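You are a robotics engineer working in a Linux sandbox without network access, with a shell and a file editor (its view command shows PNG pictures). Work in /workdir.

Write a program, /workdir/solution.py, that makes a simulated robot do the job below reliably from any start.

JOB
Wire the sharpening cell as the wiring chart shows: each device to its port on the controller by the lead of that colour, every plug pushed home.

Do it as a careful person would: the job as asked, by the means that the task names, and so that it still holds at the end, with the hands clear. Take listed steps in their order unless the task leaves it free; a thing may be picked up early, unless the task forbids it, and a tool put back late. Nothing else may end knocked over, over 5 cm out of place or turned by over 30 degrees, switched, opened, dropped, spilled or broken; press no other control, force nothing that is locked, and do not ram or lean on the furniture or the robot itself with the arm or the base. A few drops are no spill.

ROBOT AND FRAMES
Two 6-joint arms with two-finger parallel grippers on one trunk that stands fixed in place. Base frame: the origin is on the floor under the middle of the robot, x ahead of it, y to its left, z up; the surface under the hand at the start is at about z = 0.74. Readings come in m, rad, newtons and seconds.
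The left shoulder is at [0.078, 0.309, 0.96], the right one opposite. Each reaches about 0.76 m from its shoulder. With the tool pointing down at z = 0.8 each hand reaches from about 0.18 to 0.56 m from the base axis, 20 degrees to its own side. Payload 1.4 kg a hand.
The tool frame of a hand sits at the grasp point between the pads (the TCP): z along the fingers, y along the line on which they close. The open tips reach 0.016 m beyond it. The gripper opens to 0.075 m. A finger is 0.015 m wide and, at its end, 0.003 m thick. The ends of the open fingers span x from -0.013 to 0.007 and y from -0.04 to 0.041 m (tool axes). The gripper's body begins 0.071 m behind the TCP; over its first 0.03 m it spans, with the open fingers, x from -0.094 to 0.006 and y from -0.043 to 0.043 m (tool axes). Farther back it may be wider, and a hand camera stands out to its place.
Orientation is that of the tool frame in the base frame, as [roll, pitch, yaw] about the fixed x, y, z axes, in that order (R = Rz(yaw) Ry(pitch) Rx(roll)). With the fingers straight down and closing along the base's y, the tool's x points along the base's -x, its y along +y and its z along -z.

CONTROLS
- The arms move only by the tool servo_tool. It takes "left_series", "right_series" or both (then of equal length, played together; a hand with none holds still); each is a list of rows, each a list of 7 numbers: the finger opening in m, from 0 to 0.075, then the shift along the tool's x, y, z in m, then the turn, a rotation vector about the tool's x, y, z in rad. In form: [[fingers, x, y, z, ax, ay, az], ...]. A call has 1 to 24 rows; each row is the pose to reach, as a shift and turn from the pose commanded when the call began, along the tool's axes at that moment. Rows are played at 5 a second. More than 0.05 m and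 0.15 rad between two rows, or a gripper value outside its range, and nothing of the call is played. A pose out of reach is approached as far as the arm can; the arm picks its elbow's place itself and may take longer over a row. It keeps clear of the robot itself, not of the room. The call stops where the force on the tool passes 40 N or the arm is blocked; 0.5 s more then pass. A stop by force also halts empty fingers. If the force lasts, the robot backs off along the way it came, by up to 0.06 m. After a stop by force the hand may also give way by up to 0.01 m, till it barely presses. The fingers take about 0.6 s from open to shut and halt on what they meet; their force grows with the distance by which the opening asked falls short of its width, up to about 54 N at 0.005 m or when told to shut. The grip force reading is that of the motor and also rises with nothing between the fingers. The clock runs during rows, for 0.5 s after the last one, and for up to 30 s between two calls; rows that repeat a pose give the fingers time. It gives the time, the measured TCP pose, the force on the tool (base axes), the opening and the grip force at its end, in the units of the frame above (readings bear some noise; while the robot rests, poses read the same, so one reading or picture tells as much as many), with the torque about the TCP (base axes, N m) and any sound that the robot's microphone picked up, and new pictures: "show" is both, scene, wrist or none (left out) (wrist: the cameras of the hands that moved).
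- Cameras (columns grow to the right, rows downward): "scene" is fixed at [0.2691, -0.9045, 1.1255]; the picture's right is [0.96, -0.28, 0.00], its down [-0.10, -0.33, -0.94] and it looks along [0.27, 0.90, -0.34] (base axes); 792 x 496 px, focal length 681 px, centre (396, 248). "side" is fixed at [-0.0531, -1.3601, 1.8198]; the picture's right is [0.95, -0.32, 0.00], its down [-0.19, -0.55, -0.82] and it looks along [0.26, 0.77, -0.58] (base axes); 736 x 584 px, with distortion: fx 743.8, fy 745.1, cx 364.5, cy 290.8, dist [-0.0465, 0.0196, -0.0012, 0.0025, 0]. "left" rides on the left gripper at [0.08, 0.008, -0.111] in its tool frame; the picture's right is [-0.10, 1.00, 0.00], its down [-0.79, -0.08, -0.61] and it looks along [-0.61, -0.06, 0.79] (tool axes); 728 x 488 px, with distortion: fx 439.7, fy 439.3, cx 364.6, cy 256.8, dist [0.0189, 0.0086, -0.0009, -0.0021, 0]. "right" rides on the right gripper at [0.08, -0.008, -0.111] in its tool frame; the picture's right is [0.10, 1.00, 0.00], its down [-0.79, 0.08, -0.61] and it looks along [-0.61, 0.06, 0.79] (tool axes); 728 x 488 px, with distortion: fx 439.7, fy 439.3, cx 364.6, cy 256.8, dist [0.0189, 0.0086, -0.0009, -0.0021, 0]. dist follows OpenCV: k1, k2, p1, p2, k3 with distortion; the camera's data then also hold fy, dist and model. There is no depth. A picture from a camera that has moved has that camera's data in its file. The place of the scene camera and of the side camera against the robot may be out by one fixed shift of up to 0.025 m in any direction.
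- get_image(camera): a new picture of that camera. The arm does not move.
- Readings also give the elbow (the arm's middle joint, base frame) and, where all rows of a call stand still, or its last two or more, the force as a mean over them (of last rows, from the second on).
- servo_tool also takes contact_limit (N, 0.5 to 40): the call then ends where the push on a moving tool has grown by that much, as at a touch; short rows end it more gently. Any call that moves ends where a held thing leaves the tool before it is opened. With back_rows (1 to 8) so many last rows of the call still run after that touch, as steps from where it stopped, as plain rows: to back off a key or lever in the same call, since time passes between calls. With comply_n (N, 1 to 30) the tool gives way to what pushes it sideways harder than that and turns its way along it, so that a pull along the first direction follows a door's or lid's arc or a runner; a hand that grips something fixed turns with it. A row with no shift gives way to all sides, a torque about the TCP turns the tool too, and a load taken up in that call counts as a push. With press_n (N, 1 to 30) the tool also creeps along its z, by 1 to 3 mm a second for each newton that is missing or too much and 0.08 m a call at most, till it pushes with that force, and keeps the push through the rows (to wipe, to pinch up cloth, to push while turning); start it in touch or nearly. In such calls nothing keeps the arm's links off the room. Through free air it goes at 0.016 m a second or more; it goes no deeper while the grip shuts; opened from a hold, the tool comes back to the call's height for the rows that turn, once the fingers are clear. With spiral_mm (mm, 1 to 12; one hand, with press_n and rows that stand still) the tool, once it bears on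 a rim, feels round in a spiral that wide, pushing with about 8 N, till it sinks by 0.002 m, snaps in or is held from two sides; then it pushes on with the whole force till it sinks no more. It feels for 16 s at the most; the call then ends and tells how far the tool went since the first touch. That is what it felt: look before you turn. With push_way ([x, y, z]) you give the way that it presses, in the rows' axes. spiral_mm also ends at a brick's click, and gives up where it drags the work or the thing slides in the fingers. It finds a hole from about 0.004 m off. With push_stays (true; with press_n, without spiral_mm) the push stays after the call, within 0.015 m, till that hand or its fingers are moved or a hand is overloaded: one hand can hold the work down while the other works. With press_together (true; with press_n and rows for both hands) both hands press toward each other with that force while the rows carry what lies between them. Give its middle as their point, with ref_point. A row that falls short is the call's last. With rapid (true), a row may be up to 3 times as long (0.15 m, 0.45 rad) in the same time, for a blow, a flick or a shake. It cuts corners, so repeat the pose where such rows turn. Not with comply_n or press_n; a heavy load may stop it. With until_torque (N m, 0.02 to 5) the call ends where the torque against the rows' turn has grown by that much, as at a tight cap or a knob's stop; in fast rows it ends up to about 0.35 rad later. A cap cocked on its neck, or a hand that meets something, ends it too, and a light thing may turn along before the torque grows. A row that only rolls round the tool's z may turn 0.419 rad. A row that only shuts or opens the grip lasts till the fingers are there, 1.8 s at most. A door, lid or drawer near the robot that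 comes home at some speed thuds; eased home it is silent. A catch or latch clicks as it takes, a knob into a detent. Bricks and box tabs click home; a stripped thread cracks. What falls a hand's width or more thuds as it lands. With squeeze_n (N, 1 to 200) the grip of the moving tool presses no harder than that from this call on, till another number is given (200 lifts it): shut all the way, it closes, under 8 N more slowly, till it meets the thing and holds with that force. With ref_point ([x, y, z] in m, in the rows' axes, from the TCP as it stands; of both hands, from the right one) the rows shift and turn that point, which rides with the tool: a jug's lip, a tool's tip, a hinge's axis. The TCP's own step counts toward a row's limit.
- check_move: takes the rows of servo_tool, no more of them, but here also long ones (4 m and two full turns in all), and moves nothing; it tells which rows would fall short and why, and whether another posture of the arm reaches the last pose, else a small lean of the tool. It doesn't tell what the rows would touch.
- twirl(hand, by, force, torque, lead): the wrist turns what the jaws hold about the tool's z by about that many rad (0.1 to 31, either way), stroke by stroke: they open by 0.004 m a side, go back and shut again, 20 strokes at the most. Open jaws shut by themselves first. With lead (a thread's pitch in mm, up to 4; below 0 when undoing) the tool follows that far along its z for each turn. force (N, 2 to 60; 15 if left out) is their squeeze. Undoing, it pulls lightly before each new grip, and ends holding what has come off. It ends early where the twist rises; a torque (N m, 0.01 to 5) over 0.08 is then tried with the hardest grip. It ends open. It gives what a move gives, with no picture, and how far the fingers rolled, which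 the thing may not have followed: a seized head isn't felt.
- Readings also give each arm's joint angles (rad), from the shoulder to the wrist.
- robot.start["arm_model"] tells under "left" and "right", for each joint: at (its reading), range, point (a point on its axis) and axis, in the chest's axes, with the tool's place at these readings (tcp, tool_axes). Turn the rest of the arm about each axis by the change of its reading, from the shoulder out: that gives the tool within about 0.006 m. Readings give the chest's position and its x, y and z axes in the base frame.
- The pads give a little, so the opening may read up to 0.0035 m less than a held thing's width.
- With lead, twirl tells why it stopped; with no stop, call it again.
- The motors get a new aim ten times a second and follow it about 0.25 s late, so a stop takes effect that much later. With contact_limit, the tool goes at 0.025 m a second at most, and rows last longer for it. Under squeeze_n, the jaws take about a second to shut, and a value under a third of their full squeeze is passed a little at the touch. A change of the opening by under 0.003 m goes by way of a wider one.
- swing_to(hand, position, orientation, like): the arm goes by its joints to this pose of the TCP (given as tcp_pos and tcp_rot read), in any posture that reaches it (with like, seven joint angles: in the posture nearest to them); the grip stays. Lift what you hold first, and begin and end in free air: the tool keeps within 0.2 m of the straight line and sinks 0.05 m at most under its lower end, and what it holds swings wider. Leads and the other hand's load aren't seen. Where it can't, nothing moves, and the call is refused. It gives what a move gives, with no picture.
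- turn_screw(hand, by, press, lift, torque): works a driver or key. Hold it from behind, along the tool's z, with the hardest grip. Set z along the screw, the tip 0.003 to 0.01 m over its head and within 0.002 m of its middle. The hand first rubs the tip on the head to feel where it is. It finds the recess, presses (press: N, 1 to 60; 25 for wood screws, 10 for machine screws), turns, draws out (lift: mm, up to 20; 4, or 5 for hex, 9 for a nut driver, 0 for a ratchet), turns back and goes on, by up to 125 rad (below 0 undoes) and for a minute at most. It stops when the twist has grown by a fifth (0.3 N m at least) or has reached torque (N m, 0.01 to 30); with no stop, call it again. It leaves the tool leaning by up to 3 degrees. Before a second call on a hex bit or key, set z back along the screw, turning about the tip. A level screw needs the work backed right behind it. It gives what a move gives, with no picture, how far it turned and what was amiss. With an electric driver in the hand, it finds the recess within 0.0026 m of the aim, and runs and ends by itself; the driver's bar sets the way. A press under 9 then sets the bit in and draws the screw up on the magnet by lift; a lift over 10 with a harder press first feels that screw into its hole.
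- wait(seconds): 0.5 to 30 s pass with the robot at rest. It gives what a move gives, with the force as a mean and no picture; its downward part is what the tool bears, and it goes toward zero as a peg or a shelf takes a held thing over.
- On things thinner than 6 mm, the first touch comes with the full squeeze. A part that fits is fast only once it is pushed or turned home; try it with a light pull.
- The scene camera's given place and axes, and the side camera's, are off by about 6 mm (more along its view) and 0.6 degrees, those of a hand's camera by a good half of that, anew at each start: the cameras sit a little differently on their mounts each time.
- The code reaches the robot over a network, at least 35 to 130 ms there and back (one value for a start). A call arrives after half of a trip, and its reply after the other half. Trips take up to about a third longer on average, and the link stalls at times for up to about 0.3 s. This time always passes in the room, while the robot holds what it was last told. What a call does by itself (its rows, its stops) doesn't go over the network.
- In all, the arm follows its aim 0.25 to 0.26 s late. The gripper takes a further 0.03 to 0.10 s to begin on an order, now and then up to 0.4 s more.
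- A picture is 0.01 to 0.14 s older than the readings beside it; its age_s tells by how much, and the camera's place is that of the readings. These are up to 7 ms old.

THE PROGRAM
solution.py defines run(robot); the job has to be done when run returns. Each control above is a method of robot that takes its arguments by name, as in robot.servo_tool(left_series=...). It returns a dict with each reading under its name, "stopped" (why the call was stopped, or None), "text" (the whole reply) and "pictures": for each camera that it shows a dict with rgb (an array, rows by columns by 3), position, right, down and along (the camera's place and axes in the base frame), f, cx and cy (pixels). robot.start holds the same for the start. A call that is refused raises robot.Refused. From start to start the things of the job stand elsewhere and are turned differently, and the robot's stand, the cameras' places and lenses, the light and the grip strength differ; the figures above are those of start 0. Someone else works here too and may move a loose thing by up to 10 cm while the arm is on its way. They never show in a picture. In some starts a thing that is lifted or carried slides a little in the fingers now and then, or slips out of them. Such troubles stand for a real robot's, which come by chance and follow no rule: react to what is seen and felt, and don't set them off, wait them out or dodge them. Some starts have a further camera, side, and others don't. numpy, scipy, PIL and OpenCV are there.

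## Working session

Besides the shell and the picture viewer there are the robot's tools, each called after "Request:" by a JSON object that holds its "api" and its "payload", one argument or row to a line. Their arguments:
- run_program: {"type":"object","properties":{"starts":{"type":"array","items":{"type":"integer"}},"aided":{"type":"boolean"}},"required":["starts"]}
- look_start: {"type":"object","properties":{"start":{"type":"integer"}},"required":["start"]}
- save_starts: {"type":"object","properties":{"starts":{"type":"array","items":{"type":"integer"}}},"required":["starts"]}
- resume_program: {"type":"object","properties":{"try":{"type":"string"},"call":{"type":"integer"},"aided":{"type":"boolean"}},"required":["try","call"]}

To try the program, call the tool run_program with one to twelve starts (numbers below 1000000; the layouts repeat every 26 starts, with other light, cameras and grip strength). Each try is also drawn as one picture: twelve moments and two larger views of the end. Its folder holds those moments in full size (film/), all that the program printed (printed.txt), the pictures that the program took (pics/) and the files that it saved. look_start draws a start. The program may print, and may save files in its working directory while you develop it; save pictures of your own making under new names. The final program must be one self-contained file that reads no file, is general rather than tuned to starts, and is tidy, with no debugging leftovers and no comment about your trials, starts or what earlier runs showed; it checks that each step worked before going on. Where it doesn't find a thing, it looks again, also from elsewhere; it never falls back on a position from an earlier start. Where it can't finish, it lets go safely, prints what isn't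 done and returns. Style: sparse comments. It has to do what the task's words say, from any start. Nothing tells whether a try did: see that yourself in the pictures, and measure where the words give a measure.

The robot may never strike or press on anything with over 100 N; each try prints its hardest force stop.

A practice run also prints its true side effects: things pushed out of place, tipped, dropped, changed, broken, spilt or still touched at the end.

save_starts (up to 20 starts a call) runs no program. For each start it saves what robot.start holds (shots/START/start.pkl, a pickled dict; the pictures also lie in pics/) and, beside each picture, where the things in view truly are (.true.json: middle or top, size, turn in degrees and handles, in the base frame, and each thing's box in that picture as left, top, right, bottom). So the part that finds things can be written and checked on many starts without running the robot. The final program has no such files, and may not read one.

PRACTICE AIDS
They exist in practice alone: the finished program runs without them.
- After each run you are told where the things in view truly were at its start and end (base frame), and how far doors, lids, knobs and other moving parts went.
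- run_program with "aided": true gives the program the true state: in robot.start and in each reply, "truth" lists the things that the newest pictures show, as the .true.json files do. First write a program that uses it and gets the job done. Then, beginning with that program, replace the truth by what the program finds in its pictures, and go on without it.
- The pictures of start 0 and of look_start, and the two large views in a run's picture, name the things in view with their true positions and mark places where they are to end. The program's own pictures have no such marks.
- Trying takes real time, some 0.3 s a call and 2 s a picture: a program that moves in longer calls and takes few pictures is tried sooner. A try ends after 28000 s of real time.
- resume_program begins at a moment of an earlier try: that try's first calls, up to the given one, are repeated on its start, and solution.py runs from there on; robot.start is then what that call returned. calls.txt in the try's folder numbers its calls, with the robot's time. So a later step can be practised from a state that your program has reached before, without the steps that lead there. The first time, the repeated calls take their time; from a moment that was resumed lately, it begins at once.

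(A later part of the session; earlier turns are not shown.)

```bash
cd /workdir && cat src/e_arm.py src/d_room.py
```

```text
OPEN = 0.075
TAIL, LEASH = np.array([0, 0, -0.05]), 0.26
# How far a joint's aim must lead it before it moves, backward and forward: unloaded, and per N m of load.
FRICTION = np.array([[-9.5, -7.5, -9.0, -9.5, -11.0, -11.0], [9.0, 5.8, 5.0, 8.0, 11.0, 10.5]]) / 1000
LOAD_FRICTION = np.array([[0, -2.4, -1.6, -12.0, -45.0, 0], [0, 1.7, 1.8, 8.5, 42.0, 0]]) / 1000
PLAY = np.array([0.003, 0, 0, 0, 0, 0])
JITTER = np.array([0.0015, 0.0028, 0.0038, 0.003, 0.0022, 0.0022])
MOST_LOAD = np.array([0.02, 0.025, 0.025, 0.06, 0.06, 0.03])
SUBSETS = np.array([[k >> j & 1 for j in range(6)] for k in range(1, 64)])
STIFFNESS = np.array([80.0, 80, 80, 10, 10, 10])


class Setback(Exception):
    """A step did not work out; the job may try again."""


class Awkward(Setback):
    """A plug cannot be picked up as it lies."""


TROUBLE = (Setback, ArithmeticError, LookupError, ValueError, cv2.error)


def attempt(step, *arguments):
    """Carries out a step; returns whether it worked."""
    try:
        step(*arguments)
    except TROUBLE:
        say('ATTEMPT failed', sys.exc_info()[1], '' if isinstance(sys.exc_info()[1], Setback) else 'CRASH ' + traceback.format_exc()[-900:].replace('\n', '|'))  #D
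        return False
    return True


class Arm:
    """One arm, driven through its joints' friction. Poses are true ones, by the calibration."""

    def __init__(self, robot, hand, chain, room):
        self.robot, self.hand, self.chain, self.room, self.cal = robot, hand, chain, room, room.cal
        self.other = self.plug = None
        self.side = 1 if hand == 'left' else -1
        self.q, self.motors, self.way = chain.q0.copy(), chain.q0.copy(), np.zeros(6)
        self.aim, self.aim_q = chain.fk(chain.q0), chain.q0.copy()
        self.grit, self.load = np.ones((2, 6)), np.zeros(6)
        self.opening, self.snapped = OPEN, False
        self.read(robot.start)

    def read(self, reply):
        hand = self.hand
        q = np.array(reply[hand + '_joint angles'])[JOINTS]
        T, J = self.chain.jacobian(q)
        R = Rot.from_euler('xyz', reply[hand + '_tcp_rot']).as_matrix()
        trust = np.array([1 / 0.00015] * 3 + [1 / 0.001] * 3)
        e = np.r_[reply[hand + '_tcp_pos'] - T[:3, 3], rotvec(R @ T[:3, :3].T)] * trust
        J = J * trust[:, None]
        q = q + np.linalg.solve(J.T @ J + np.eye(6) / 0.0008 ** 2, J.T @ e)
        # Which side of its play each joint lies on: the one that it is pulled to, or else as far as it has crossed.
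        lag = self.aim_q - q
        self.way = np.where(np.abs(lag) > 0.006, np.sign(lag), np.clip(self.way + (q - self.motors) / 0.003, -1, 1))
        self.motors, self.q, self.reply = q, q - PLAY * self.way, reply
        self.gap, self.force = reply[hand + '_finger_gap'], np.array(reply[hand + '_wrist_force'])
        self.snapped |= 'snap' in str(reply.get('heard'))
        self.room.popped |= 'pop' in str(reply.get('heard'))

    @property
    def T(self):
        return self.cal.tool(self.hand, self.q, self.way)

    def joints(self, T, margin=0.03):
        q = self.cal.joints(self.hand, T)
        return q if self.chain.margin(q) > margin else None

    def postures(self, T):
        return self.chain.ik(inv(self.cal.foot(self.hand)) @ T) - self.cal.x[self.hand][:6]

    def lumps(self, q):
        """For many postures: the tool's pose, and spheres round the hand and the forearm."""
        T, points = self.chain.skeleton(q + self.cal.x[self.hand][:6])
        foot = self.cal.foot(self.hand)
        T, points = foot @ T, apply(foot, points)
        forearm = points[:, :1] + np.linspace(0, 1, 4)[:, None] * (points[:, 1:2] - points[:, :1])
        return T, np.concatenate([placed(T, hand_lumps(self.side)), np.insert(forearm, 3, 0.05, axis=2)], 1)

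    def admitted(self, q):
        """For many postures: whether the robot lets the camera come that near to its stand."""
        camera = apply(self.chain.skeleton(q)[0], hand_lumps(self.side)[-1, :3])
        return (camera[:, 0] > 0.195) | (camera[:, 2] > 0.88) | (np.abs(camera[:, 1]) > 0.46)

    def bent(self, q, points, force):
        """For many postures: the aims with which a point of the tool bears down with a force."""
        heights = [(self.chain.skeleton(q + 0.001 * d)[0] @ np.insert(points, 3, 1, axis=1)[..., None])[:, 2, 0]
                   for d in np.eye(7, 6)]
        return q - (heights[:6] - heights[6]).T / 0.001 * force / STIFFNESS

    def clearance(self, q, alone=False):
        T, lumps = self.lumps(q)
        parts = np.concatenate([placed(T, hand_balls(self.side, round(self.opening, 3))[::3]), lumps[:, 3:]], 1)
        if self.plug is not None:
            parts = np.concatenate([parts, placed(T @ self.plug, np.array([[0, 0, 0.02, 0.012]]))], 1)
        room = np.minimum(self.room.clearance(parts), parts[..., 2] - parts[..., 3] - TABLE).min(1)
        shoulder = np.r_[self.chain.foot, self.chain.shoulder[1]]
        upper = shoulder + np.array([0, 0.25, 0.5])[:, None] * (lumps[:, -4:-3, :3] - shoulder)
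        own = np.concatenate([np.insert(upper, 3, (0.07, 0.05, 0.045), axis=2), 0 * lumps[:, :1] + [*shoulder[:2], 0.9, 0.075]], 1)
        room = np.minimum(room, gaps(parts[:, :-5], own).min((1, 2)))
        other = 1.0 if alone else gaps(lumps, self.other.lumps(self.other.q[None])[1]).min((1, 2))
        return np.minimum(np.minimum(room, other), np.where(self.admitted(q), 1.0, -0.01))

    def slide(self, q, shift):
        """Postures that lead from q along a straight shift, the hand leaning where the joints need it."""
        path, count = [q], int(np.ceil(norm(shift) / 0.02))
        for _ in range(count):
            J = self.chain.jacobian(path[-1])[1] * np.array([1, 1, 1, 0.06, 0.06, 0.06])[:, None]
            free = np.ones(6, bool)
            for _ in range(3):
                step = np.linalg.solve((J * free).T @ (J * free) + 3e-5 * np.eye(6), shift / count @ (J * free)[:3])
                free &= ~((path[-1] + step < self.chain.lo + 0.04) & (step < 0)
                          | (path[-1] + step > self.chain.hi - 0.04) & (step > 0))
            path.append(path[-1] + step * free)
        return path

    def column(self, q, level):
        rise = level - self.cal.tool(self.hand, q)[2, 3]
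        return self.slide(q, rise * EZ) if rise > 0.005 else [q]

    def span(self, T):
        """For many poses of the tool: how far the held plug's cable has to reach to its other, seated end."""
        if self.plug is None or self.room.anchor is None:
            return np.zeros(T.shape[:-2])
        return np.linalg.norm(apply(T @ self.plug, TAIL) - self.room.anchor, axis=-1)

    def route(self, start, goal):
        """Two postures by way of which the arm gets from start to goal without touching anything."""
        rng = np.random.default_rng(0)
        ends = np.array([start, goal])
        need = min(0.025, self.clearance(ends).min() - 0.002)
        leash = max(LEASH, self.span(self.lumps(ends)[0]).max() + 0.005)
        share = np.linspace(0, 1, 9)[:-1, None]
        options = []
        for spread, count in ((0, 1), (0.1, 80), (0.2, 120), (0.35, 200), (0.6, 300)):
            vias = start + np.outer([1 / 3, 2 / 3], goal - start) + spread * rng.normal(size=(count, 2, 6))
            vias = np.clip(vias, self.chain.lo + 0.04, self.chain.hi - 0.04)
            stops = np.insert(vias, [0, 2], ends, axis=1)
            paths = (stops[:, :-1, None] + share * np.diff(stops, axis=1)[:, :, None]).reshape(-1, 6)
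            poses = self.lumps(paths)[0].reshape(count, -1, 4, 4)
            places, pull = poses[..., :3, 3], np.maximum(self.span(poses).max(1) - leash, 0)
            cost = (np.linalg.norm(np.diff(places, axis=1), axis=2).sum(1) + 30 * pull
                    + 0.05 * np.linalg.norm(np.diff(stops, axis=1), axis=2).sum(1))
            cost[self.clearance(paths).reshape(count, -1).min(1) < need] = np.inf
            cost[places[..., 2].min(1) < places[0, [0, -1], 2].min() - 0.03] = np.inf
            best = cost.argmin()
            if np.isfinite(cost[best]):
                options.append((cost[best], list(vias[best])))
                if pull[best] < 0.003:
                    break
        if not options:
            raise Setback('the %s arm finds no free way' % self.hand)
        return cheapest(options)[1]

    def travel(self, goal, pace=0.035, short_by=(0, 0, 0), level=CRUISE):
        """Goes up, over and down to a pose, or to one that is shifted from it."""
        q = self.joints(goal, 0.0)
        if q is None:
            raise Setback('the %s arm cannot reach a pose' % self.hand)
        up, down = self.column(self.q, level), self.column(self.slide(q, np.array(short_by))[-1], level)[::-1]
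        if self.follow(up[1:] + self.route(up[-1], down[0]) + down, pace):
            raise Setback('the %s arm was stopped on its way' % self.hand)

    def play(self, aims, **options):
        """Plays joint aims as rows; returns why the robot stopped, or None."""
        for first in range(0, len(aims), 16):
            poses = [self.chain.fk(q) for q in aims[first:first + 16]]
            rows = [[self.opening, *D[:3, 3], *rotvec(D[:3, :3])] for D in (inv(self.aim) @ T for T in poses)]
            try:
                reply = self.robot.servo_tool(**{self.hand + '_series': np.array(rows).tolist()}, **options)
            except self.robot.Refused:
                reply = dict(self.reply, stopped='refused')
            self.aim, self.aim_q = poses[-1], aims[first + len(poses) - 1]
            self.read(reply)
            self.other.read(reply)
            if reply['stopped'] or any('out of reach' in key for key in reply):
                self.other.rest()
                self.rest(() if 'now the measured' in str(reply['stopped']) else (0.005, 0.015, 0.03))
                return reply['stopped'] or 'out of reach'
        return None

    def rest(self, retreats=()):
        """Makes the commanded pose a known one again after a stop, a little farther from the stand if it must be."""
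        for shift in (0.0, *retreats):
            self.aim_q = self.slide(self.motors, np.array([shift, 0, shift]))[-1].copy()
            self.aim = self.chain.fk(self.aim_q)
            try:
                reply = self.robot.swing_to(
                    hand=self.hand, position=self.aim[:3, 3].tolist(), like=list(self.reply[self.hand + '_joint angles']),
                    orientation=Rot.from_matrix(self.aim[:3, :3]).as_euler('xyz').tolist())
            except self.robot.Refused:
                continue
            self.other.read(reply)
            return self.read(reply)
        self.aim, self.aim_q = self.chain.fk(self.motors), self.motors

    def steps(self, start, end, pace):
        """Joint values from start to end, so close that no row passes the pace (m) or the turning limit."""
        count = 1
        while True:
            qs = [start + (end - start) * k / count for k in range(count + 1)]
            poses = [self.chain.fk(q) for q in qs]
            worst = max(max(d / pace, a / min(0.13, 6 * pace)) for d, a in map(apart, poses, poses[1:]))
            if worst <= 1:
                return qs[1:]
            count = max(count + 1, int(np.ceil(count * worst)))

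    def slack(self, q):
        return (FRICTION + LOAD_FRICTION * np.abs(self.chain.weight_torque(q))) * self.grit

    def lead(self, q, step):
        """How far the aims must lie beyond q + step for the joints to make that step."""
        back, forth = self.slack(q)
        return self.load + np.where(step > 0, forth, -back) * np.tanh(step / (0.7 * JITTER))

    def learn_friction(self, before, step):
        """Scales the friction to the lag that a step left; what is beyond that counts as an outer load."""
        lag, moved = self.aim_q - self.load - self.q, (self.q - before) * np.sign(step)
        for grit, edge in zip(self.grit, self.slack(self.q)):
            telling = (step * edge > 0) & ((moved > 0.003) | (lag / edge > 1))
            wanted = grit * np.where(telling, 0.5 + 0.5 * lag / edge, 1)
            kept = np.clip(wanted, 0.5, 1.6)
            self.load = np.clip(self.load + (wanted - kept) * edge / grit, -MOST_LOAD, MOST_LOAD)
            grit[:] = kept

    def follow(self, path, pace=0.03, **options):
        """Goes through motor angles, leading each joint by its friction."""
        aims, last, aim = [], self.q, self.aim_q
        self.grit += (1 - self.grit) * min(0.2 + 2 * norm(path[-1] - last), 0.8)
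        self.load = self.load * max(1 - 8 * norm(path[-1] - last), 0)
        for goal in path:
            step = goal - last
            for q in self.steps(last, goal, pace):
                ahead = np.clip(q + self.lead(q, step), self.chain.lo + 0.002, self.chain.hi - 0.002)
                aims += self.steps(aim, ahead, 0.045)
                last, aim = q, aims[-1]
        before = self.q
        stopped = self.play(aims + [aim], **options)
        if not stopped:
            self.learn_friction(before, step * (np.abs(step) > 0.004))
        return stopped

    def move(self, goal, pace=0.03, within=None):
        """Goes straight to a pose."""
        start = self.T
        d, a = apart(start, goal)
        count = int(np.ceil(max(d / 0.025, a / 0.2, 1)))
        path = [self.joints(between(start, goal, k / count), 0.0) for k in range(1, count + 1)]
        if path[-1] is None:
            raise Setback('the %s arm cannot reach a pose' % self.hand)
        if self.follow([q for q in path if q is not None], pace) or within and self.settle(goal, within):
            raise Setback('the %s arm was stopped on its way' % self.hand)

    def withdraw(self, back, rise=0.0, pace=0.012):
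        self.follow(self.slide(self.q, rise * EZ - back * self.T[:3, 2])[1:], pace)

    def settle(self, goal, within, point=(0, 0, 0.01), tries=7):
        """Nudges the joints until a point of the tool is where the goal pose has it, within so much along each axis."""
        scale = 1 / np.r_[within * np.ones(3), [0.04] * 3]
        for _ in range(tries):
            T = self.T
            e = np.r_[apply(goal, point) - apply(T, point), rotvec(goal[:3, :3] @ T[:3, :3].T)] * scale
            if VERBOSE[0]: say('  settle', e / scale * 1e3, 'lag', (self.aim_q - self.q) * 1e3)  #D
            if norm(e) < 1:
                break
            _, p, a = self.chain.links(self.q)
            J = np.vstack([np.cross(a, apply(T, point) - p).T, a.T]) * scale[:, None] * SUBSETS[:, None]
            Jt = np.swapaxes(J, 1, 2)
            steps = np.linalg.solve(Jt @ J + np.eye(6) * 30, (Jt @ e)[..., None])
            jitter = np.minimum(JITTER, 0.6 * np.abs(steps[..., 0]) + 0.3 * JITTER)
            expected = ((J @ steps)[..., 0] - e) ** 2 + ((J * jitter[:, None]) ** 2).sum(2)
            step = 0.9 * steps[expected.sum(1).argmin(), :, 0]
            before, idle = self.q, np.clip(self.aim_q - self.q, *(self.load + 0.6 * self.slack(self.q)))
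            aim = before + np.where(step != 0, step + self.lead(before, step), idle)
            stopped = self.play(self.steps(self.aim_q, aim, 0.045) + [aim])
            if stopped:
                return stopped
            self.learn_friction(before, step)
        return None

    def press(self, force, point, ahead=0.002):
        """Bears straight down with a point of the tool."""
        T, p, a = self.chain.links(self.q)
        J = np.vstack([np.cross(a, apply(T, point) - p).T, a.T])
        step = np.linalg.solve(J, [0, 0, -ahead, 0, 0, 0])
        aim = self.q + step + self.lead(self.q, step) - J[2] * force / STIFFNESS
        return self.play(self.steps(self.aim_q, aim, 0.018) + [aim])

    def relax(self):
        for share in (0.5, 0.0):
            self.play(self.steps(self.aim_q, self.q + share * (self.aim_q - self.q), 0.018))

    def grip(self, opening, rows=2, **options):
        self.opening = opening
        return self.play([self.aim_q] * rows, **options)

    def look(self):
        view = View(self.robot.get_image(camera=self.hand)['pictures'][self.hand])
        view.hand, view.q, view.way = self.hand, self.q.copy(), self.way.copy()
        self.cal.locate(view)
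        view.hands = placed(inv(view.T), np.vstack([
            placed(arm.T, hand_balls(arm.side, round(arm.gap + 0.001, 4), True) + [0, 0, 0, margin])
            for arm, margin in ((self, 0.0007), (self.other, 0.003))]))
        view.blocks = self.room.blocks(plugs=False)
        view.call = CALLS[0]  #D
        return view
PAD = np.array([0.001, 0, 0.0095])
PAD_GIVE = 0.0011
CRUISE = 0.915
# Blocks that stand on the table, in the row's frame: x from, x to, y from, y to, top.
FIXTURES = np.array([[-0.032, 0.048, -0.13, 0.13, TOP]]
                    + [[-0.035, 0.085, y - 0.0425, y + 0.0425, TOP] for y in (0.32, 0.2, -0.2, -0.32)]
                    + [[0.038, 0.08, -0.219, -0.181, 0.871], [0.035, 0.08, -0.35, -0.29, 0.795],
                       [0.05, 0.07, 0.175, 0.225, 0.815], [0.043, 0.088, 0.3, 0.34, 0.857],
                       [0.029, 0.05, 0.307, 0.333, 0.839], [-1.0, 1.0, 0.62, 1.0, 2.0]])
STAND = np.array([-1.0, 0.168, -0.43, 0.43, 0.853])
CHART = np.array([0.335, -0.235, 0.21])
CHART_FACE = unit([-0.30, 0, 0.155])


def held(phi, psi, s):
    """A plug's pose in the tool: tipped by phi from the fingers' way, rolled by psi, gripped s ahead of its middle."""
    R = turns(EY, phi) @ turns(EZ, psi)
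    return frame(R, PAD - np.asarray(s)[..., None] * R[..., :3, 2])


def grip_of(H):
    """The tipping angle of a held plug, and where along it the pads lie."""
    return float(np.arctan2(H[0, 2], H[2, 2])), float((PAD - H[:3, 3]) @ H[:3, 2])


def finger_balls(opening, depths):
    balls = []
    for depth in depths:
        r = (0.003 + 0.25 * depth) / 2
        flat, sloped = 0.006 - r, -0.003 - 0.75 * depth + 1.25 * r
        for x in np.linspace(flat, sloped, 3 if depth < 0.03 else 4):
            balls += [[x, way * (opening / 2 + r), 0.016 - depth, r] for way in (-1, 1)]
    return balls


@lru_cache(256)
def hand_balls(side, opening, fine=False):
    """Spheres (x, y, z, radius) that stand for a hand, in its tool frame."""
    depths = ((0.0018, 0.0045, 0.008, 0.012, 0.017, 0.023, 0.031, 0.041, 0.053, 0.067, 0.08) if fine
              else (0.0018, 0.011, 0.025, 0.045, 0.07))
    body = [[x, y, -0.086, 0.019] for x in (-0.078, -0.044, -0.01) for y in (-0.03, 0, 0.03)]
    return np.array(finger_balls(opening, depths) + body + [
        [-0.044, 0, -0.125, 0.037], [-0.044, 0, -0.166, 0.05], [0.005, 0, -0.135, 0.016], [0.042, 0, -0.125, 0.014],
        [0.08, 0.008 * side, -0.111, 0.021]])


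def hand_lumps(side):
    return np.array([[-0.005, 0, -0.005, 0.022], [-0.025, 0, -0.04, 0.038], [-0.044, 0, -0.09, 0.066],
                     [-0.044, 0, -0.166, 0.052], [0.03, 0, -0.128, 0.025], [0.08, 0.008 * side, -0.111, 0.023]])


def placed(T, balls):
    centres = apply(T, balls[:, :3])
    return np.concatenate([centres, np.broadcast_to(balls[:, 3:], centres.shape[:-1] + (1,))], -1)


def gaps(a, b):
    """Distances between all spheres of two sets."""
    square = ((a[..., :3] ** 2).sum(-1)[..., None] + (b[..., :3] ** 2).sum(-1)[..., None, :]
              - 2 * a[..., :3] @ np.swapaxes(b[..., :3], -1, -2))
    return np.sqrt(np.maximum(square, 0)) - a[..., 3:] - b[..., None, :, 3]


Seat = namedtuple('Seat', 'colour yaw')


class Room:
    """What the hands must keep clear of."""

    def __init__(self, cal):
        self.cal = cal
        self.plugged, self.labels, self.tried, self.popped = {}, {}, [], False
        # Of the lead in hand: its seated end, and in the plug's and the room's axes the way that its cable should curve.
        self.anchor = self.bow = None

    def blocks(self, plugs=True):
        if self.cal.place is None:
            return np.array([STAND, [0.2, 1.0, -1.0, 1.0, 0.87]])
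        plugs = [[-0.009, 0.009, SOCKETS[name] - 0.009, SOCKETS[name] + 0.009, TOP + 0.045]
                 for name in self.plugged if plugs]
        return np.vstack([np.vstack([FIXTURES] + plugs) + np.r_[np.repeat(self.cal.place, 2), 0], STAND])

    def clearance(self, balls):
        """How far each sphere is from the things on the table, the stand and the wall."""
        x, y, z, r = np.moveaxis(balls, -1, 0)
        nearest = np.full(x.shape, 1.0)
        for x0, x1, y0, y1, top in self.blocks():
            dx, dy, dz = np.maximum(x0 - x, x - x1), np.maximum(y0 - y, y - y1), z - top
            outside = np.sqrt(np.maximum(dx, 0) ** 2 + np.maximum(dy, 0) ** 2 + np.maximum(dz, 0) ** 2)
            nearest = np.minimum(nearest, outside + np.minimum(np.maximum(np.maximum(dx, dy), dz), 0))
        if self.cal.place is not None:
            x, y = x - self.cal.place[0], y - self.cal.place[1]
            face = (x - CHART[0]) * CHART_FACE[0] + (z - TABLE) * CHART_FACE[2]
            nearest = np.minimum(nearest, np.maximum(np.maximum(face, z - 1.05), np.maximum(CHART[1] - y, y - CHART[2])))
        return nearest - r

    def level(self, place):
        """The height of what lies under a place."""
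        x0, x1, y0, y1, top = self.blocks().T
        under = (x0 < place[0]) & (place[0] < x1) & (y0 < place[1]) & (place[1] < y1) & (top <= TOP)
        return TOP if under.any() else TABLE
```

```bash
cd /workdir && cat src/f_plan.py src/g_find.py
```

```text
FRONT, REAR = 0.002, 0.008
SPREAD, RELEASE, TOWING = 0.012, 0.007, 0.024


def grid(*axes):
    return [a.ravel() for a in np.meshgrid(*axes, indexing='ij')]


def short(value, want):
    return np.maximum(1 - value / want, 0) ** 2


def turn_between(A, B):
    return np.arccos(np.clip(((A[..., :3, :3] * B[..., :3, :3]).sum((-1, -2)) - 1) / 2, -1, 1))


def width_in(colour, H):
    """How wide a plug is between the pads."""
    return 2 * (np.abs(H[..., 1, :2]) @ (np.array(PLUGS[colour][0][:2]) - BEVEL) + BEVEL)


def pin_tip(colour):
    half, pin, _ = PLUGS[colour]
    return EZ * (half[2] + pin)


def beside(colour):
    """How far beyond a socket's middle the pin is first set down."""
    return 0.009 + PLUGS[colour][2]


def effort(arm, q):
    """How near many postures come to the joints' limits and to the arm's full length."""
    margin = arm.chain.margin(q)
    return np.where(margin > 0.04, 3 * short(margin, 0.25) + 3 * short(q[:, 2] - arm.chain.lo[2], 0.6), np.inf)


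def strain(arm, T, opening):
    """How awkward it is for an arm to work at each pose, by its joints, the things around and earlier failures."""
    q = arm.postures(T)
    cost = effort(arm, q) + 3 * short(arm.chain.margin(arm.postures(shifted(T, 0.03 * EZ))), 0.1)
    ok = np.isfinite(cost) & arm.admitted(np.nan_to_num(q))
    balls = hand_balls(arm.side, round(opening, 3))
    want = np.clip(0.004 + 0.15 * (0.016 - balls[:, 2]), 0, 0.018)
    balls = placed(T[ok], balls)
    free = (np.minimum(arm.room.clearance(balls), balls[..., 2] - balls[..., 3] - TABLE) / want)[:, 12:].min(1)
    cost[ok] += np.where(free > 0.2, 6 * short(free, 1), np.inf)
    for other in arm.room.tried:
        cost += 3 * short(turn_between(T, other) + 30 * np.linalg.norm(T[:, :3, 3] - other[:3, 3], axis=1), 1.2)
    return np.where(ok, cost, np.inf), q


def seated(cal, socket, colour, yaw):
    return frame(turns(EZ, yaw) @ DOWN, cal.socket(socket) + [0, 0, PLUGS[colour][0][2]])


def insertion(arm, socket, colour, grips):
    """For each grip: how awkward it is at best to put the plug in a socket, and the plug's pose when home."""
    k, yaw = grid(np.arange(len(grips)), np.array([-90, 90] if colour == 'blue' else range(0, 360, 10)) * DEG)
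    P, H = seated(arm.cal, socket, colour, yaw), grips[k]
    T = P @ inv(H)
    away = (P[:, :3, 3] - apply(T, arm.cal.mounts[arm.hand][:3, 3])) * [1, 1, 0]
    first = shifted(T, beside(colour) * away / np.linalg.norm(away, axis=1, keepdims=True) + PLUGS[colour][1] * EZ)
    width = 2 * PLUGS[colour][0][1]
    cost, q = strain(arm, T, width + RELEASE)
    cost = np.maximum(cost, strain(arm, first, width)[0])
    phi = np.arctan2(H[:, 0, 2], H[:, 2, 2])
    cost[(np.abs(phi - 22 * DEG) > 28 * DEG) | (((PAD - H[:, :3, 3]) * H[:, :3, 2]).sum(1) > 0.003)] = np.inf
    ok = np.flatnonzero(np.isfinite(cost))
    for force, price in ((11, np.inf), (15, 4), (20, 1)) if len(ok) else ():
        aims = arm.bent(q[ok], apply(H[ok], pin_tip(colour)), force)
        cost[ok[~arm.admitted(aims) | (arm.chain.margin(aims) < 0.01)]] += price
    cost += ((phi - 22 * DEG) / 0.26) ** 2 + 0.5 * np.nan_to_num(q[:, 4] - np.pi / 2) ** 2 + 0.3 * (1 + T[:, 0, 0])
    if arm.room.anchor is not None:
        cost += 2.5 * np.maximum(T[:, :3, 0] @ unit((arm.room.anchor - P[0, :3, 3]) * [1, 1, 0]), 0) ** 2
    if arm.room.bow is not None:
        cost += 1.5 * (1 - P[:, :3, :3] @ arm.room.bow[0] @ arm.room.bow[1])
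    best = cost.reshape(len(grips), -1).argmin(1) + np.searchsorted(k, np.arange(len(grips)))
    return cost[best], P[best]


def rear_grips(colour):
    """The grips from which a plug can be pushed home, and what speaks against each."""
    phi, psi, depth = grid(np.arange(10, 41, 5) * DEG, np.arange(4) * np.pi / 2, (REAR, REAR - 0.002))
    return held(phi, psi, depth - PLUGS[colour][0][2]), 500 * (REAR - depth)


def front_grips(colour):
    """The grips that leave a plug's rear free for the other hand, and what speaks against each."""
    phi, psi = grid(np.array([105, 120, -165, -150, -135, -120, -105, -90]) * DEG, np.arange(4) * np.pi / 2)
    return held(phi, psi, PLUGS[colour][0][2] - FRONT), end_on(phi)


def end_on(phi):
    """The cost of holding a plug so that the hand's camera looks along it."""
    return 1.5 * np.cos(phi + 33 * DEG) ** 6


def picking(arm, plug, colour, front):
    """The best way for an arm to take a loose plug by its front or its rear: cost, tool pose and opening.

    The fingers may stand a little askew to the plug, as it turns when they shut.
    """
    half, P = PLUGS[colour][0], plug.pose
    phi, psi, skew = grid(np.arange(-175, 181, 5) * DEG, np.arange(24) * 15 * DEG, np.arange(-2, 3) * 13 * DEG)
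    if front:
        cost = np.where(phi > 0, np.maximum(118 - phi / DEG, 0) / 10, np.hypot(1, np.maximum(phi / DEG + 77, 0) / 8)) ** 2
    else:
        cost = (np.maximum(phi / DEG - 108, 0) / 11) ** 2 + (np.maximum(-76 - phi / DEG, 0) / 6) ** 2
        cost += np.where((np.abs(phi / DEG - 25) < 16) & (np.abs(np.sin(2 * psi)) < 0.1), 0, 3.5)
    R = P[:3, :3] @ turns(-EZ, psi) @ turns(EX, skew) @ turns(-EY, phi)
    keep = (R[:, 2, 2] < -0.5) & (np.abs(R[:, 2, 1]) < 0.42) & (cost < 14)
    if not keep.any():
        return np.inf, None, None
    cost, phi, psi, skew, R = (a[keep] for a in (cost, phi, psi, skew, R))
    T = frame(R, apply(P, EZ * (half[2] - FRONT if front else 0.006 - half[2])) - R @ PAD)
    opening = width_in(colour, inv(T) @ P) + SPREAD + 0.016 * np.abs(skew)

    def fingers(xs, outward, z):
        x, way, out = grid(xs, (-1, 1), outward)
        y = way * (opening[:, None] / 2 + out)
        return apply(T, np.stack(np.broadcast_arrays(x, y, z), -1))

    lift = np.maximum(arm.room.level(P[:3, 3]) - 0.0007 - fingers((-0.003, 0.006), (0.002,), 0.016)[..., 2].min(1), 0)
    T = shifted(T, np.outer(lift, EZ))
    cost += (strain(arm, T, 2 * half[1] + SPREAD)[0] + end_on(phi) + (lift / 0.004) ** 2 + np.where(lift > 0.007, np.inf, 0)
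             + 1.5 * np.sin(2 * psi) ** 2 + (skew / 0.27) ** 2 + (R[:, 2, 1] / 0.28) ** 2
             + (np.arcsin(R[:, 2, 0]) + 10 * DEG) ** 2 / 0.8 ** 2
             + 3 * blocked(P[:3, 3] + 0 * T[:, :3, 3], apply(T, arm.cal.mounts[arm.hand][:3, 3]), arm.room.blocks(), 0.0)
             + 12 * clutter(plug, colour, fingers((-0.005, 0, 0.005), (-0.004, -0.001, 0.002), 0.013)))
    best = cost.argmin()
    return cost[best], T[best], opening[best]


def free_places(middle, others):
    """Places on the table at which a plug is easy to pick up, and what speaks against each."""
    dx, dy = grid((-0.11, 0.14, 0.17, 0.2), np.arange(-4, 5) * 0.035)
    places = np.c_[middle[0] + dx, middle[1] + dy, TABLE + 0 * dx]
    cost = 7 * np.linalg.norm(places[:, :2] - [0.45, 0], axis=1) + 2 * (dx < 0) + 5 * (places[:, 0] < 0.27)
    if len(others):
        cost += 4 * short(cKDTree(others).query(places)[0], 0.07)
    return places, cost


def towing(arm, cable, others, plug):
    """The best way for an arm to take a lead by its cable, near the plug: the cost and the tool's pose."""
    tree, places, yaws, costs = cKDTree(cable), [], [], []
    for point in cable[::len(cable) // 120 + 1]:
        near = cable[tree.query_ball_point(point, 0.016)]
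        spread, axes = np.linalg.eigh(np.cov(near.T, bias=True))
        place = near[np.linalg.norm(near - point, axis=1) < 0.008].mean(0)
        places.append(place)
        yaws.append(np.arctan2(axes[1, 2], axes[0, 2]))
        costs.append(6 * spread[1] / (spread[2] + 1e-9) + 100 * short(spread[2], 0.006 ** 2) + (axes[2, 2] / 0.5) ** 2
                     + ((norm(place - plug) - 0.04) / 0.06) ** 2
                     + (0 if arm.room.anchor is None else 100 * short(norm(place - arm.room.anchor), 0.12)))
    k, turn, lean = grid(np.arange(len(places)), np.array([-20, 0, 20, 160, 180, 200]) * DEG, np.arange(-2, 4) * 12 * DEG)
    R = attitude(np.array(yaws)[k] + turn, lean)
    T = frame(R, np.array(places)[k] - R @ [0.001, 0, 0.005])
    tips = apply(T, np.c_[tuple(grid((-0.003, 0.006), (-0.5 * TOWING, 0, 0.5 * TOWING), 0.016))])
    floor = np.array([arm.room.level(place) for place in places])[k]
    lift = np.maximum(floor - 0.0015 - tips[..., 2].min(1), 0)
    T, tips = shifted(T, np.outer(lift, EZ)), tips + np.outer(lift, EZ)[:, None]
    beside = arm.room.clearance(np.insert(tips + 0.012 * EZ, 3, 0, axis=2)).min(1)
    cost = (np.array(costs)[k] + strain(arm, T, TOWING)[0] + 3 * np.sin(turn) ** 2 + 2 * lean ** 2
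            + 30 * short(beside, 0.009))
    if len(others):
        cost += 12 * short(cKDTree(others).query(np.concatenate([tips, tips + 0.02 * EZ], 1))[0].min(1), 0.012)
    return cost.min(), T[cost.argmin()]


def crowding(giver, H, taker, grips, colour):
    """For each grip of the taker: how tight it is between the two hands while the plug changes hands."""
    cost = []
    for G in grips:
        worst = np.inf
        for open_giver, open_taker, back_giver, back_taker in ((0, 0, 0, 0), (0, 0.5, 0, 0), (0, 1, 0, 0), (0, 1, 0, 0.01),
                                                               (0, 1, 0, 0.025), (1, 0, 0, 0), (1, 0, 0.012, 0)):
            a = hand_balls(giver.side, round(width_in(colour, H) + open_giver * SPREAD, 4), True)
            b = hand_balls(taker.side, round(width_in(colour, G) + open_taker * SPREAD, 4), True)
            want = 0.004 + 0.07 * (0.032 - a[:, 2, None] - b[:, 2])
            worst = min(worst, (gaps(placed(backed(np.eye(4), back_giver), a),
                                     placed(backed(H @ inv(G), back_taker), b)) / want).min())
        cost.append(8 * short(worst, 1) + 2 * (G[1, :3] @ H[1, :3]) ** 2 if worst > 0.1 else np.inf)
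    return np.array(cost)


def meeting(giver, taker, grips, costs, homes, spot, anchor, shun):
    """Where two hands best meet to pass a plug: the cost, the plug's pose and the taker's grip.

    homes are the plug's later poses by each grip, spot is where the plug had best be, anchor is a point
    that its cable passes, and shun holds poses and grips that did not work.
    """
    rng = np.random.default_rng(len(shun))
    usable = np.flatnonzero(np.isfinite(costs) & (costs < costs.min() + 4))
    if not len(usable):
        return np.inf, None, None
    k = rng.choice(usable, 16000)
    P = frame(Rot.random(len(k), random_state=rng).as_matrix(),
              rng.uniform([0.33, -0.2, 0.89], [0.52, 0.2, 0.97], (len(k), 3)))
    for spread in (0.25, 0.12, 0.06, 0):
        poses = P @ inv(giver.plug), P @ inv(grips[k])
        qa, qb = giver.postures(poses[0]), taker.postures(poses[1])
        cost = costs[k] + effort(giver, qa) + 2 * effort(taker, qb)
        ok = np.flatnonzero(np.isfinite(cost))
        for arm, T in zip((giver, taker), poses):
            ok = ok[arm.chain.margin(arm.postures(backed(T[ok], 0.05))) > 0.05][:1500]
        if not len(ok):
            return np.inf, None, None
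        P, k, cost, across = P[ok], k[ok], cost[ok], poses[1][ok, :3, 0]
        a, b = giver.lumps(qa[ok])[1], taker.lumps(qb[ok])[1]
        both, d = np.concatenate([a, b], 1), gaps(a, b)
        free = np.minimum(giver.room.clearance(both).min(1),
                          np.minimum(d[:, 6:].min((1, 2)), d[..., 6:].min((1, 2))) - 0.015)
        span = np.linalg.norm(anchor - apply(P, TAIL), axis=1)
        bend = (anchor - apply(P, TAIL)) / span[:, None]
        cost += (8 * short(free, 0.05) + np.where(free < 0.015, np.inf, 0)
                 + 3 * short((both[..., 2] - both[..., 3]).min(1) - TOP, 0.13)
                 + ((P[:, :3, 3] - spot) ** 2).sum(1) / 0.15 ** 2
                 + np.maximum(span - 0.2, 0) ** 2 / (0.05 if giver.room.anchor is None else 0.03) ** 2
                 + 0.5 * (1 + (bend * P[:, :3, 2]).sum(1)) + 0.5 * (1 + ((bend - 0.5 * EZ) * across).sum(1))
                 + 0.15 * turn_between(P, giver.T @ giver.plug) ** 2)
        if homes is not None:
            # The cable has to leave the fingers on the side away from the camera.
            sideways = bend - (bend * P[:, :3, 2]).sum(1, keepdims=True) * P[:, :3, 2]
            cost += 0.15 * turn_between(P, homes[k]) ** 2 + 4 * np.maximum((sideways * across).sum(1) + 0.15, 0) ** 2
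        for Q, G in shun:
            cost += (4 * short(turn_between(P, Q) + 5 * np.linalg.norm(P[:, :3, 3] - Q[:3, 3], axis=1), 1.2)
                     + 2.5 * (grips[k, 1, :3] @ G[1, :3] > 0.9))
        best = np.argsort(cost)[:30]
        if spread:
            again = np.tile(best, 30)
            noise = rng.normal(size=(len(again), 6)) * spread * (np.arange(len(again)) >= len(best))[:, None]
            P = frame(Rot.from_rotvec(noise[:, :3]).as_matrix() @ P[again, :3, :3], P[again, :3, 3] + 0.1 * noise[:, 3:])
            k = k[again]
    return cost[best[0]], P[best[0]], grips[k[best[0]]]


def viewpoint(arm, targets, distance, shun=(), slant=0.0):
    """A pose from which the hand camera sees some places clear of the fingers, after its cost.

    slant is the wanted angle from the vertical; shun holds lines of sight to differ from.
    """
    yaw, lean, side = grid(np.arange(-90, 91, 15) * DEG, np.arange(-15, 46, 7.5) * DEG, np.arange(-2, 3) * 12 * DEG)
    mount, R = arm.cal.mount(arm.hand), attitude(yaw, lean, side)
    ray = R @ mount[:3, :3] @ unit([0, -0.3, 1])
    T = frame(R, np.mean(targets, axis=0) - distance * ray - R @ mount[:3, 3])
    T = shifted(T, -ray * (np.maximum(0.925 - T[:, 2, 3], 0) / np.maximum(-ray[:, 2], 0.3))[:, None])
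    q = arm.postures(T)
    cost = 0.4 * effort(arm, q) + 2 * (np.arccos(-ray[:, 2]) - slant) ** 2 + 0.3 * side ** 2 + 0.1 * yaw ** 2
    for other in shun:
        cost += 5 * short(np.linalg.norm(ray - other, axis=1), 0.6)
    ok = np.isfinite(cost)
    if ok.any():
        cameras = T[ok] @ mount
        seen = apply(inv(cameras), targets)
        x, y = np.abs(seen[..., 0] / seen[..., 2]), seen[..., 1] / seen[..., 2]
        hidden = np.clip(np.max([x - 0.68, -0.47 - y, y + 0.2 - 1.2 * x, y - 0.2], axis=0) / 0.1, 0, 1)
        sight = targets + np.linspace(0.1, 0.6, 7)[:, None, None, None] * (cameras[:, None, :3, 3] - targets)
        hidden = np.maximum(hidden, short(np.maximum(arm.room.clearance(np.insert(sight, 3, 0, axis=3)).min(0), 0), 0.015))
        cost[ok] += 5 * hidden.mean(1) + np.where(arm.clearance(q[ok], alone=True) > 0.02, 0, np.inf)
    return cost.min(), T[cost.argmin()]
LAMP = np.array([[0.058 + 0.023 * np.cos(a), -0.2 + 0.023 * np.sin(a), z]
                 for a in np.arange(12) * np.pi / 6 for z in (0.785, 0.872)])
LABEL_STEP, LABEL_RIM = 0.0003, 20
LABEL = np.c_[tuple(grid(np.arange(-120, -6) * LABEL_STEP, np.arange(-120, 120) * LABEL_STEP, 0))].reshape(114, 240, 3)
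# A loose plug: its pose, and pairs of a picture and the plug's pose in that picture's camera.
Plug = namedtuple('Plug', 'pose sights')


def lead_mask(view, colour, room):
    """The pixels of a lead's colour over the table, without the lamp and the lead's seated plugs."""
    mask = (view.tint(colour) > 0.5).astype(np.uint8)
    plugs = [CORNERS * [0.011, 0.011, 0.019] + [0, SOCKETS[name], TOP + 0.019]
             for name, seat in room.plugged.items() if seat.colour == colour]
    for body in [LAMP] * (colour != 'blue') + plugs:
        points = apply(inv(view.T) @ room.cal.row, body)
        if points[:, 2].min() > 0.02:
            cv2.fillConvexPoly(mask, cv2.convexHull(np.round(view.pixels(points)).astype(np.int32)), 0)
    v, u = np.nonzero(mask)
    x, y, _ = view.on_level(np.c_[u, v], TABLE).T
    mask[v, u] = (0.1 < x) & (x < room.cal.place[0] + 0.42) & (np.abs(y) < 0.7)
    return mask


def overlaps(view, room):
    """The pairs of colours in which a picture shows the first lead lying across the second."""
    masks = {colour: cv2.morphologyEx(lead_mask(view, colour, room), cv2.MORPH_OPEN, np.ones((2, 2))) for colour in PLUGS}
    found = set()
    for upper, lower in permutations(masks, 2):
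        _, _, stats, ends = cv2.connectedComponentsWithStats(cv2.dilate(masks[upper], disc(9)) & masks[lower])
        for a, b in combinations(ends[1:][stats[1:, 4] >= 4], 2):
            line = np.linspace(a, b, 11)
            if norm(a - b) < 32 and sample(masks[upper].astype(np.float32), line[4:7]).min() > 0.6:
                found.add((upper, lower))
    return found


def blobs(view, colour, room):
    """The pixels at which something of a lead's colour is as thick as a plug's body."""
    mask = lead_mask(view, colour, room)
    depth = cv2.distanceTransform(mask, cv2.DIST_L2, 5)
    v, u = np.nonzero(mask)
    thick = np.zeros(mask.shape, np.float32)
    thick[v, u] = (depth[v, u] - 0.5) * apply(inv(view.T), view.on_level(np.c_[u, v], TABLE + 0.006))[:, 2] / view.f[0]
    count, labels = cv2.connectedComponents((thick > 0.0036).astype(np.uint8))
    found = []
    for i in range(1, count):
        v, u = np.nonzero(labels == i)
        weight = thick[v, u] - 0.0035
        if len(u) >= 8 and 0.0044 < thick[v, u].max() < 0.016:
            found.append((weight.sum() / view.scale(view.on_level([u[0], v[0]], TABLE)) ** 2,
                          np.average(np.c_[u, v], axis=0, weights=weight)))
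    return [uv for _, uv in sorted(found, key=lambda blob: -blob[0])[:4]]


def crossing_point(a, uv_a, b, uv_b):
    """Where the rays through two pixels of two pictures come closest, by how much they miss, and their angle."""
    ray_a, ray_b = unit(a.rays(uv_a)), unit(b.rays(uv_b))
    normal = np.cross(ray_a, ray_b)
    depth, _, miss = np.linalg.lstsq(np.c_[ray_a, -ray_b, unit(normal)], b.T[:3, 3] - a.T[:3, 3], rcond=None)[0]
    return a.T[:3, 3] + depth * ray_a, abs(miss), norm(normal)


def cable_at_rear(view, colour, C):
    """How much more of the colour continues behind a plug's body than ahead of it, from -1 to 1."""
    half = PLUGS[colour][0]
    tint = np.maximum(cv2.dilate(view.tint(colour), disc(3)), 0.5 * view.foreign(colour))
    outline = cv2.convexHull(view.pixels(apply(C, CORNERS * half)).astype(np.float32))
    seen = []
    for way in (-1, 1):
        uv = view.pixels(apply(C, np.outer(way * (half[2] + np.arange(0.002, 0.02, 0.0015)), EZ)))
        uv = uv[[cv2.pointPolygonTest(outline, (float(u), float(v)), True) < -2 for u, v in uv]][:6]
        seen.append(sample(tint, uv).mean() if len(uv) else 0.0)
    return float(seen[0] - seen[1])


def pointing(yaw, dip, roll=0.0):
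    return turns(EZ, yaw) @ turns(EY, np.pi / 2 + dip) @ turns(EZ, roll)


def fit_loose(views, pixels, colour, centre, guess=None):
    """How well a plug fits that two pictures show at these pixels, and that plug."""
    half = PLUGS[colour][0]
    yaw, dip = grid(np.arange(24) * 15 * DEG, np.array([-50, -25, 0, 20, 40, 60, 80]) * DEG)
    along = np.r_[-half[2] - np.array([0.011, 0.007, 0.003]), np.linspace(-1, 1, 4) * (half[2] - 0.004)]
    inset = np.r_[0.001, 0.0015, 0.002, [0.004] * 4]
    spines = centre + along[:, None] * pointing(yaw, dip)[:, None, :, 2]
    misfit = 0.002 * np.abs(dip)
    for view, uv in zip(views, pixels):
        scale = view.scale(centre)
        field = outline_field(view, colour, uv, 0.04 * scale)
        outside = field(view.project(spines.reshape(-1, 3)) + uv - view.project(centre)).reshape(len(yaw), -1) / scale
        misfit += np.clip(outside + inset, 0, 0.005).sum(1)
    starts = [] if guess is None else [guess]
    for k in np.argsort(misfit)[:25]:
        R = pointing(yaw[k], dip[k])
        if len(starts) < 3 and all(R[:, 2] @ other[:, 2] < 0.8 for other in starts):
            starts.append(R)
    shifts = [view.rays(uv) - view.rays(view.project(centre)) for view, uv in zip(views, pixels)]
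    cameras = [shifted(view.T, -shift * view.f[0] / view.scale(centre)) for view, shift in zip(views, shifts)]

    def fit(P):
        P, agree, disagree = fit_plug(views, colour, P, [0.006] * 3 + [0.3] * 3, cameras, 0.003)
        rear = max(cable_at_rear(view, colour, view.fitted) for view in views)
        flat = np.exp(-(P[2, 2] ** 2 + min(P[2, 1] ** 2, P[2, 0] ** 2 + (colour == 'blue'))) / 0.15 ** 2)
        return (agree - 0.6 * disagree + 0.5 * (min(rear, 0.6) - 0.6) + 0.03 * flat,
                Plug(P, [(view, view.fitted) for view in views]))

    score, plug = max((fit(frame(R, centre)) for R in starts), key=lambda option: option[0])
    rolls = np.array([45, 90, 135] if colour == 'blue' else [30, 60]) * DEG
    rolled = [fit(plug.pose @ frame(turns(EZ, roll), np.zeros(3))) for roll in rolls if score < 0.95]
    return max([(score, plug)] + rolled, key=lambda option: option[0])


def resting(plug, colour, room):
    """Lays a plug's pose flat if it nearly is, and on what is under it if it nearly touches that."""
    (half, pin, pin_half), P = PLUGS[colour], plug.pose
    yaw, dip = np.arctan2(P[1, 2], P[0, 2]), -np.arcsin(P[2, 2])
    if dip > 45 * DEG:
        return plug
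    R = pointing(yaw, dip).T @ P[:3, :3]
    roll = np.arctan2(R[1, 0], R[0, 0])
    square = np.round(roll / (np.pi / 2)) * np.pi / 2
    P = frame(pointing(yaw, dip * (abs(dip) > 4 * DEG), roll if abs(roll - square) > 10 * DEG else square), P[:3, 3])
    lowest = min(apply(P, CORNERS * (np.array(half) - BEVEL))[:, 2].min() - BEVEL,
                 apply(P, EZ * (half[2] + pin))[2] - min(pin_half, 0.002))
    above = lowest - room.level(P[:3, 3])
    ray = P[:3, 3] - plug.sights[0][0].T[:3, 3]
    return plug._replace(pose=shifted(P, -above * ray / ray[2]) if -0.015 < above < 0.008 else P)


def find_plugs(views, colour, room, known):
    """Adds to the known plugs those that the last picture and an earlier one both show.

    Returns the places of what looks like a plug but is not yet known.
    """
    def is_new(view, uv, within):
        return all(norm(uv - view.project(plug.pose[:3, 3])) > within * view.scale(plug.pose[:3, 3]) for plug in known)

    def open_blobs(view):
        return [uv for uv in view.blobs if is_new(view, uv, 0.016)]

    last = views[-1]
    last.blobs = blobs(last, colour, room)
    found = []
    for uv in open_blobs(last):
        pairs = [(*crossing_point(last, uv, view, other), view, other) for view in views[:-1] for other in open_blobs(view)]
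        pairs = [pair for pair in pairs if pair[1] < 0.01 and pair[2] > 0.22 and TABLE - 0.025 < pair[0][2] < 0.88]
        for centre, _, _, view, other in sorted(pairs, key=lambda pair: pair[1] - 0.01 * pair[2])[:2]:
            found.append(fit_loose([last, view], [uv, other], colour, centre))
            if found[-1][0] > 0.8:
                break
    for score, plug in sorted(found, key=lambda option: -option[0]):
        say('  fit', score, plug.pose[:3, 3], plug.pose[:3, 2], plug.pose[2, :2])  #D
        if score > 0.45 and is_new(last, last.project(plug.pose[:3, 3]), 0.012):
            known.append(resting(plug, colour, room))
    return [view.on_level(uv, TABLE + 0.01) for view in views[::-1] for uv in open_blobs(view)]


def find_again(view, plug, colour, room):
    """Fits a known plug anew in a closer picture; None if it is not there any more."""
    place = plug.pose[:3, 3]
    miss, uv = cheapest([(norm(uv - view.project(place)), uv) for uv in blobs(view, colour, room)] + [(np.inf, None)])
    if miss > 0.025 * view.scale(place):
        return None
    ray = unit(place - view.T[:3, 3])
    earlier, C = min(plug.sights, key=lambda sight: unit(place - sight[0].T[:3, 3]) @ ray)
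    score, found = fit_loose([view, earlier], [uv, earlier.pixels(C[:3, 3])], colour, view.on_level(uv, place[2]),
                             plug.pose[:3, :3])
    say('  again', score, found.pose[:3, 3], found.pose[:3, 2], found.pose[2, :2])  #D
    return resting(found, colour, room) if score > 0.45 else None


def cable_end(view, colour, room, origin):
    """A place just beyond the farthest piece of a lead that a picture shows, in a list; empty if it shows none."""
    v, u = np.nonzero(cv2.morphologyEx(lead_mask(view, colour, room), cv2.MORPH_OPEN, np.ones((3, 3))))
    if len(u) < 60:
        return []
    end = max(view.on_level(np.c_[u, v], TABLE)[::5], key=lambda place: norm(place - origin))
    return [end + 0.03 * unit((end - origin) * [1, 1, 0])]


def lead_points(views, colour, room, centre):
    """The points round a centre at which three or more pictures show a lead, and none shows that it is not there."""
    steps = np.arange(-0.18, 0.18, 0.004)
    points = np.c_[tuple(grid(centre[0] + steps, centre[1] + steps, np.arange(TABLE + 0.002, 0.88, 0.004)))]

    def near(view, mask, within):
        P = apply(inv(view.T), points)
        away = sample(cv2.distanceTransform(1 - mask.astype(np.uint8), cv2.DIST_L2, 5), view.pixels(P))
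        return away < within * view.f[0] / np.maximum(P[:, 2], 0.05), view.inside(view.pixels(P))

    points = points[sum(np.logical_and(*near(view, lead_mask(view, colour, room), 0.0025)) for view in views) >= 3]
    for view in views:
        vivid, inside = near(view, view.vivid, 0.004)
        points = points[vivid | ~inside | view.covered(apply(inv(view.T), points))]
    return points


def lettering(view, hole):
    """The print on a box in front of a socket, as if seen from above, and the share of it that is in sight."""
    points = LABEL.reshape(-1, 3) + hole
    uv = view.project(points)
    coloured = sample(cv2.dilate(view.vivid.astype(np.float32), disc(7)), uv) > 0
    plain = view.inside(uv) & ~coloured & ~view.covered(apply(inv(view.T), points + 0.002 * EZ))
    grey = sample(view.grey, uv).reshape(LABEL.shape[:2])
    ink = 1 - grey / cv2.morphologyEx(grey, cv2.MORPH_CLOSE, disc(13))
    return (ink * plain.reshape(ink.shape)).astype(np.float32), plain.mean()


def note_labels(view, room):
    """Keeps the sharpest picture of the print by each open socket."""
    marks = view.marks()
    pairs = match_marks(marks, apply(room.cal.row, MARKS), 0.004)
    for i, j in pairs[pairs[:, 0] < len(SOCKETS)]:
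        name, hole = list(SOCKETS)[i], view.on_level(marks[j, :2], TOP)
        ink, seen = lettering(view, hole)
        worth = view.scale(hole) * seen ** 4 * -unit(hole - view.T[:3, 3])[2]
        if worth > room.labels.get(name, (0.3 * view.scale(hole),))[0]:
            room.labels[name] = worth, ink[LABEL_RIM:-LABEL_RIM, LABEL_RIM:-LABEL_RIM]


def by_label(view, socket, room):
    """Where a picture has a socket, by the print in front of it; None if that is not made out."""
    if socket not in room.labels:
        return None
    hole = room.cal.socket(socket)
    match = cv2.matchTemplate(lettering(view, hole)[0], room.labels[socket][1], cv2.TM_CCOEFF_NORMED)
    at = np.array(np.unravel_index(match.argmax(), match.shape))
    say('  label', socket, match.max(), (at - LABEL_RIM) * LABEL_STEP * 1e3)  #D
    return hole + np.r_[(at - LABEL_RIM) * LABEL_STEP, 0] if match.max() > 0.5 else None


def stands(view, socket, room):
    """Whether a picture shows a plug upright in its socket and down on the box."""
    seat, hole = room.plugged[socket], by_label(view, socket, room)
    most = 0.0015 if hole is not None else 0.003
    hole = room.cal.socket(socket) if hole is None else hole
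    home = shifted(seated(room.cal, socket, *seat), hole - room.cal.socket(socket))
    P, agree, disagree = fit_plug([view], seat.colour, home, [0.004, 0.004, 0.001, 0.12, 0.12, 0.3])
    ray = unit(apply(P, EZ * PLUGS[seat.colour][0][2]) - view.T[:3, 3])
    height, _, miss = np.linalg.solve(np.c_[EZ, -ray, unit(np.cross(EZ, ray))], view.T[:3, 3] - hole)
    say('stands', socket, 'height', height * 1e3, 'miss', miss * 1e3, 'slant', np.arccos(-ray[2]) / DEG, 'tilt', np.arccos(-P[2, 2]) / DEG, agree, disagree, truthof(view, P, seat.colour))  #D
    return agree - 0.6 * disagree > 0.45 and -P[2, 2] > np.cos(11 * DEG) and abs(miss) < 0.004 and -0.005 < height < most


def clutter(plug, colour, points):
    """For many sets of points near a loose plug: the share at which the pictures show a cable or another plug."""
    local = apply(inv(plug.pose), points.reshape(-1, 3))
    maybe, seen = np.ones(len(local)), np.zeros(len(local))
    for view, C in plug.sights:
        uv = view.pixels(apply(C, local))
        hidden = np.maximum(sample(silhouette(view, colour, C, 0.0008), uv), ~view.inside(uv))
        filled = sample(view.vivid.astype(np.float32), uv) * (1 - hidden)
        maybe, seen = maybe * np.maximum(filled, hidden), np.maximum(seen, filled)
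    return (maybe * seen).reshape(points.shape[:-1]).mean(-1)
```

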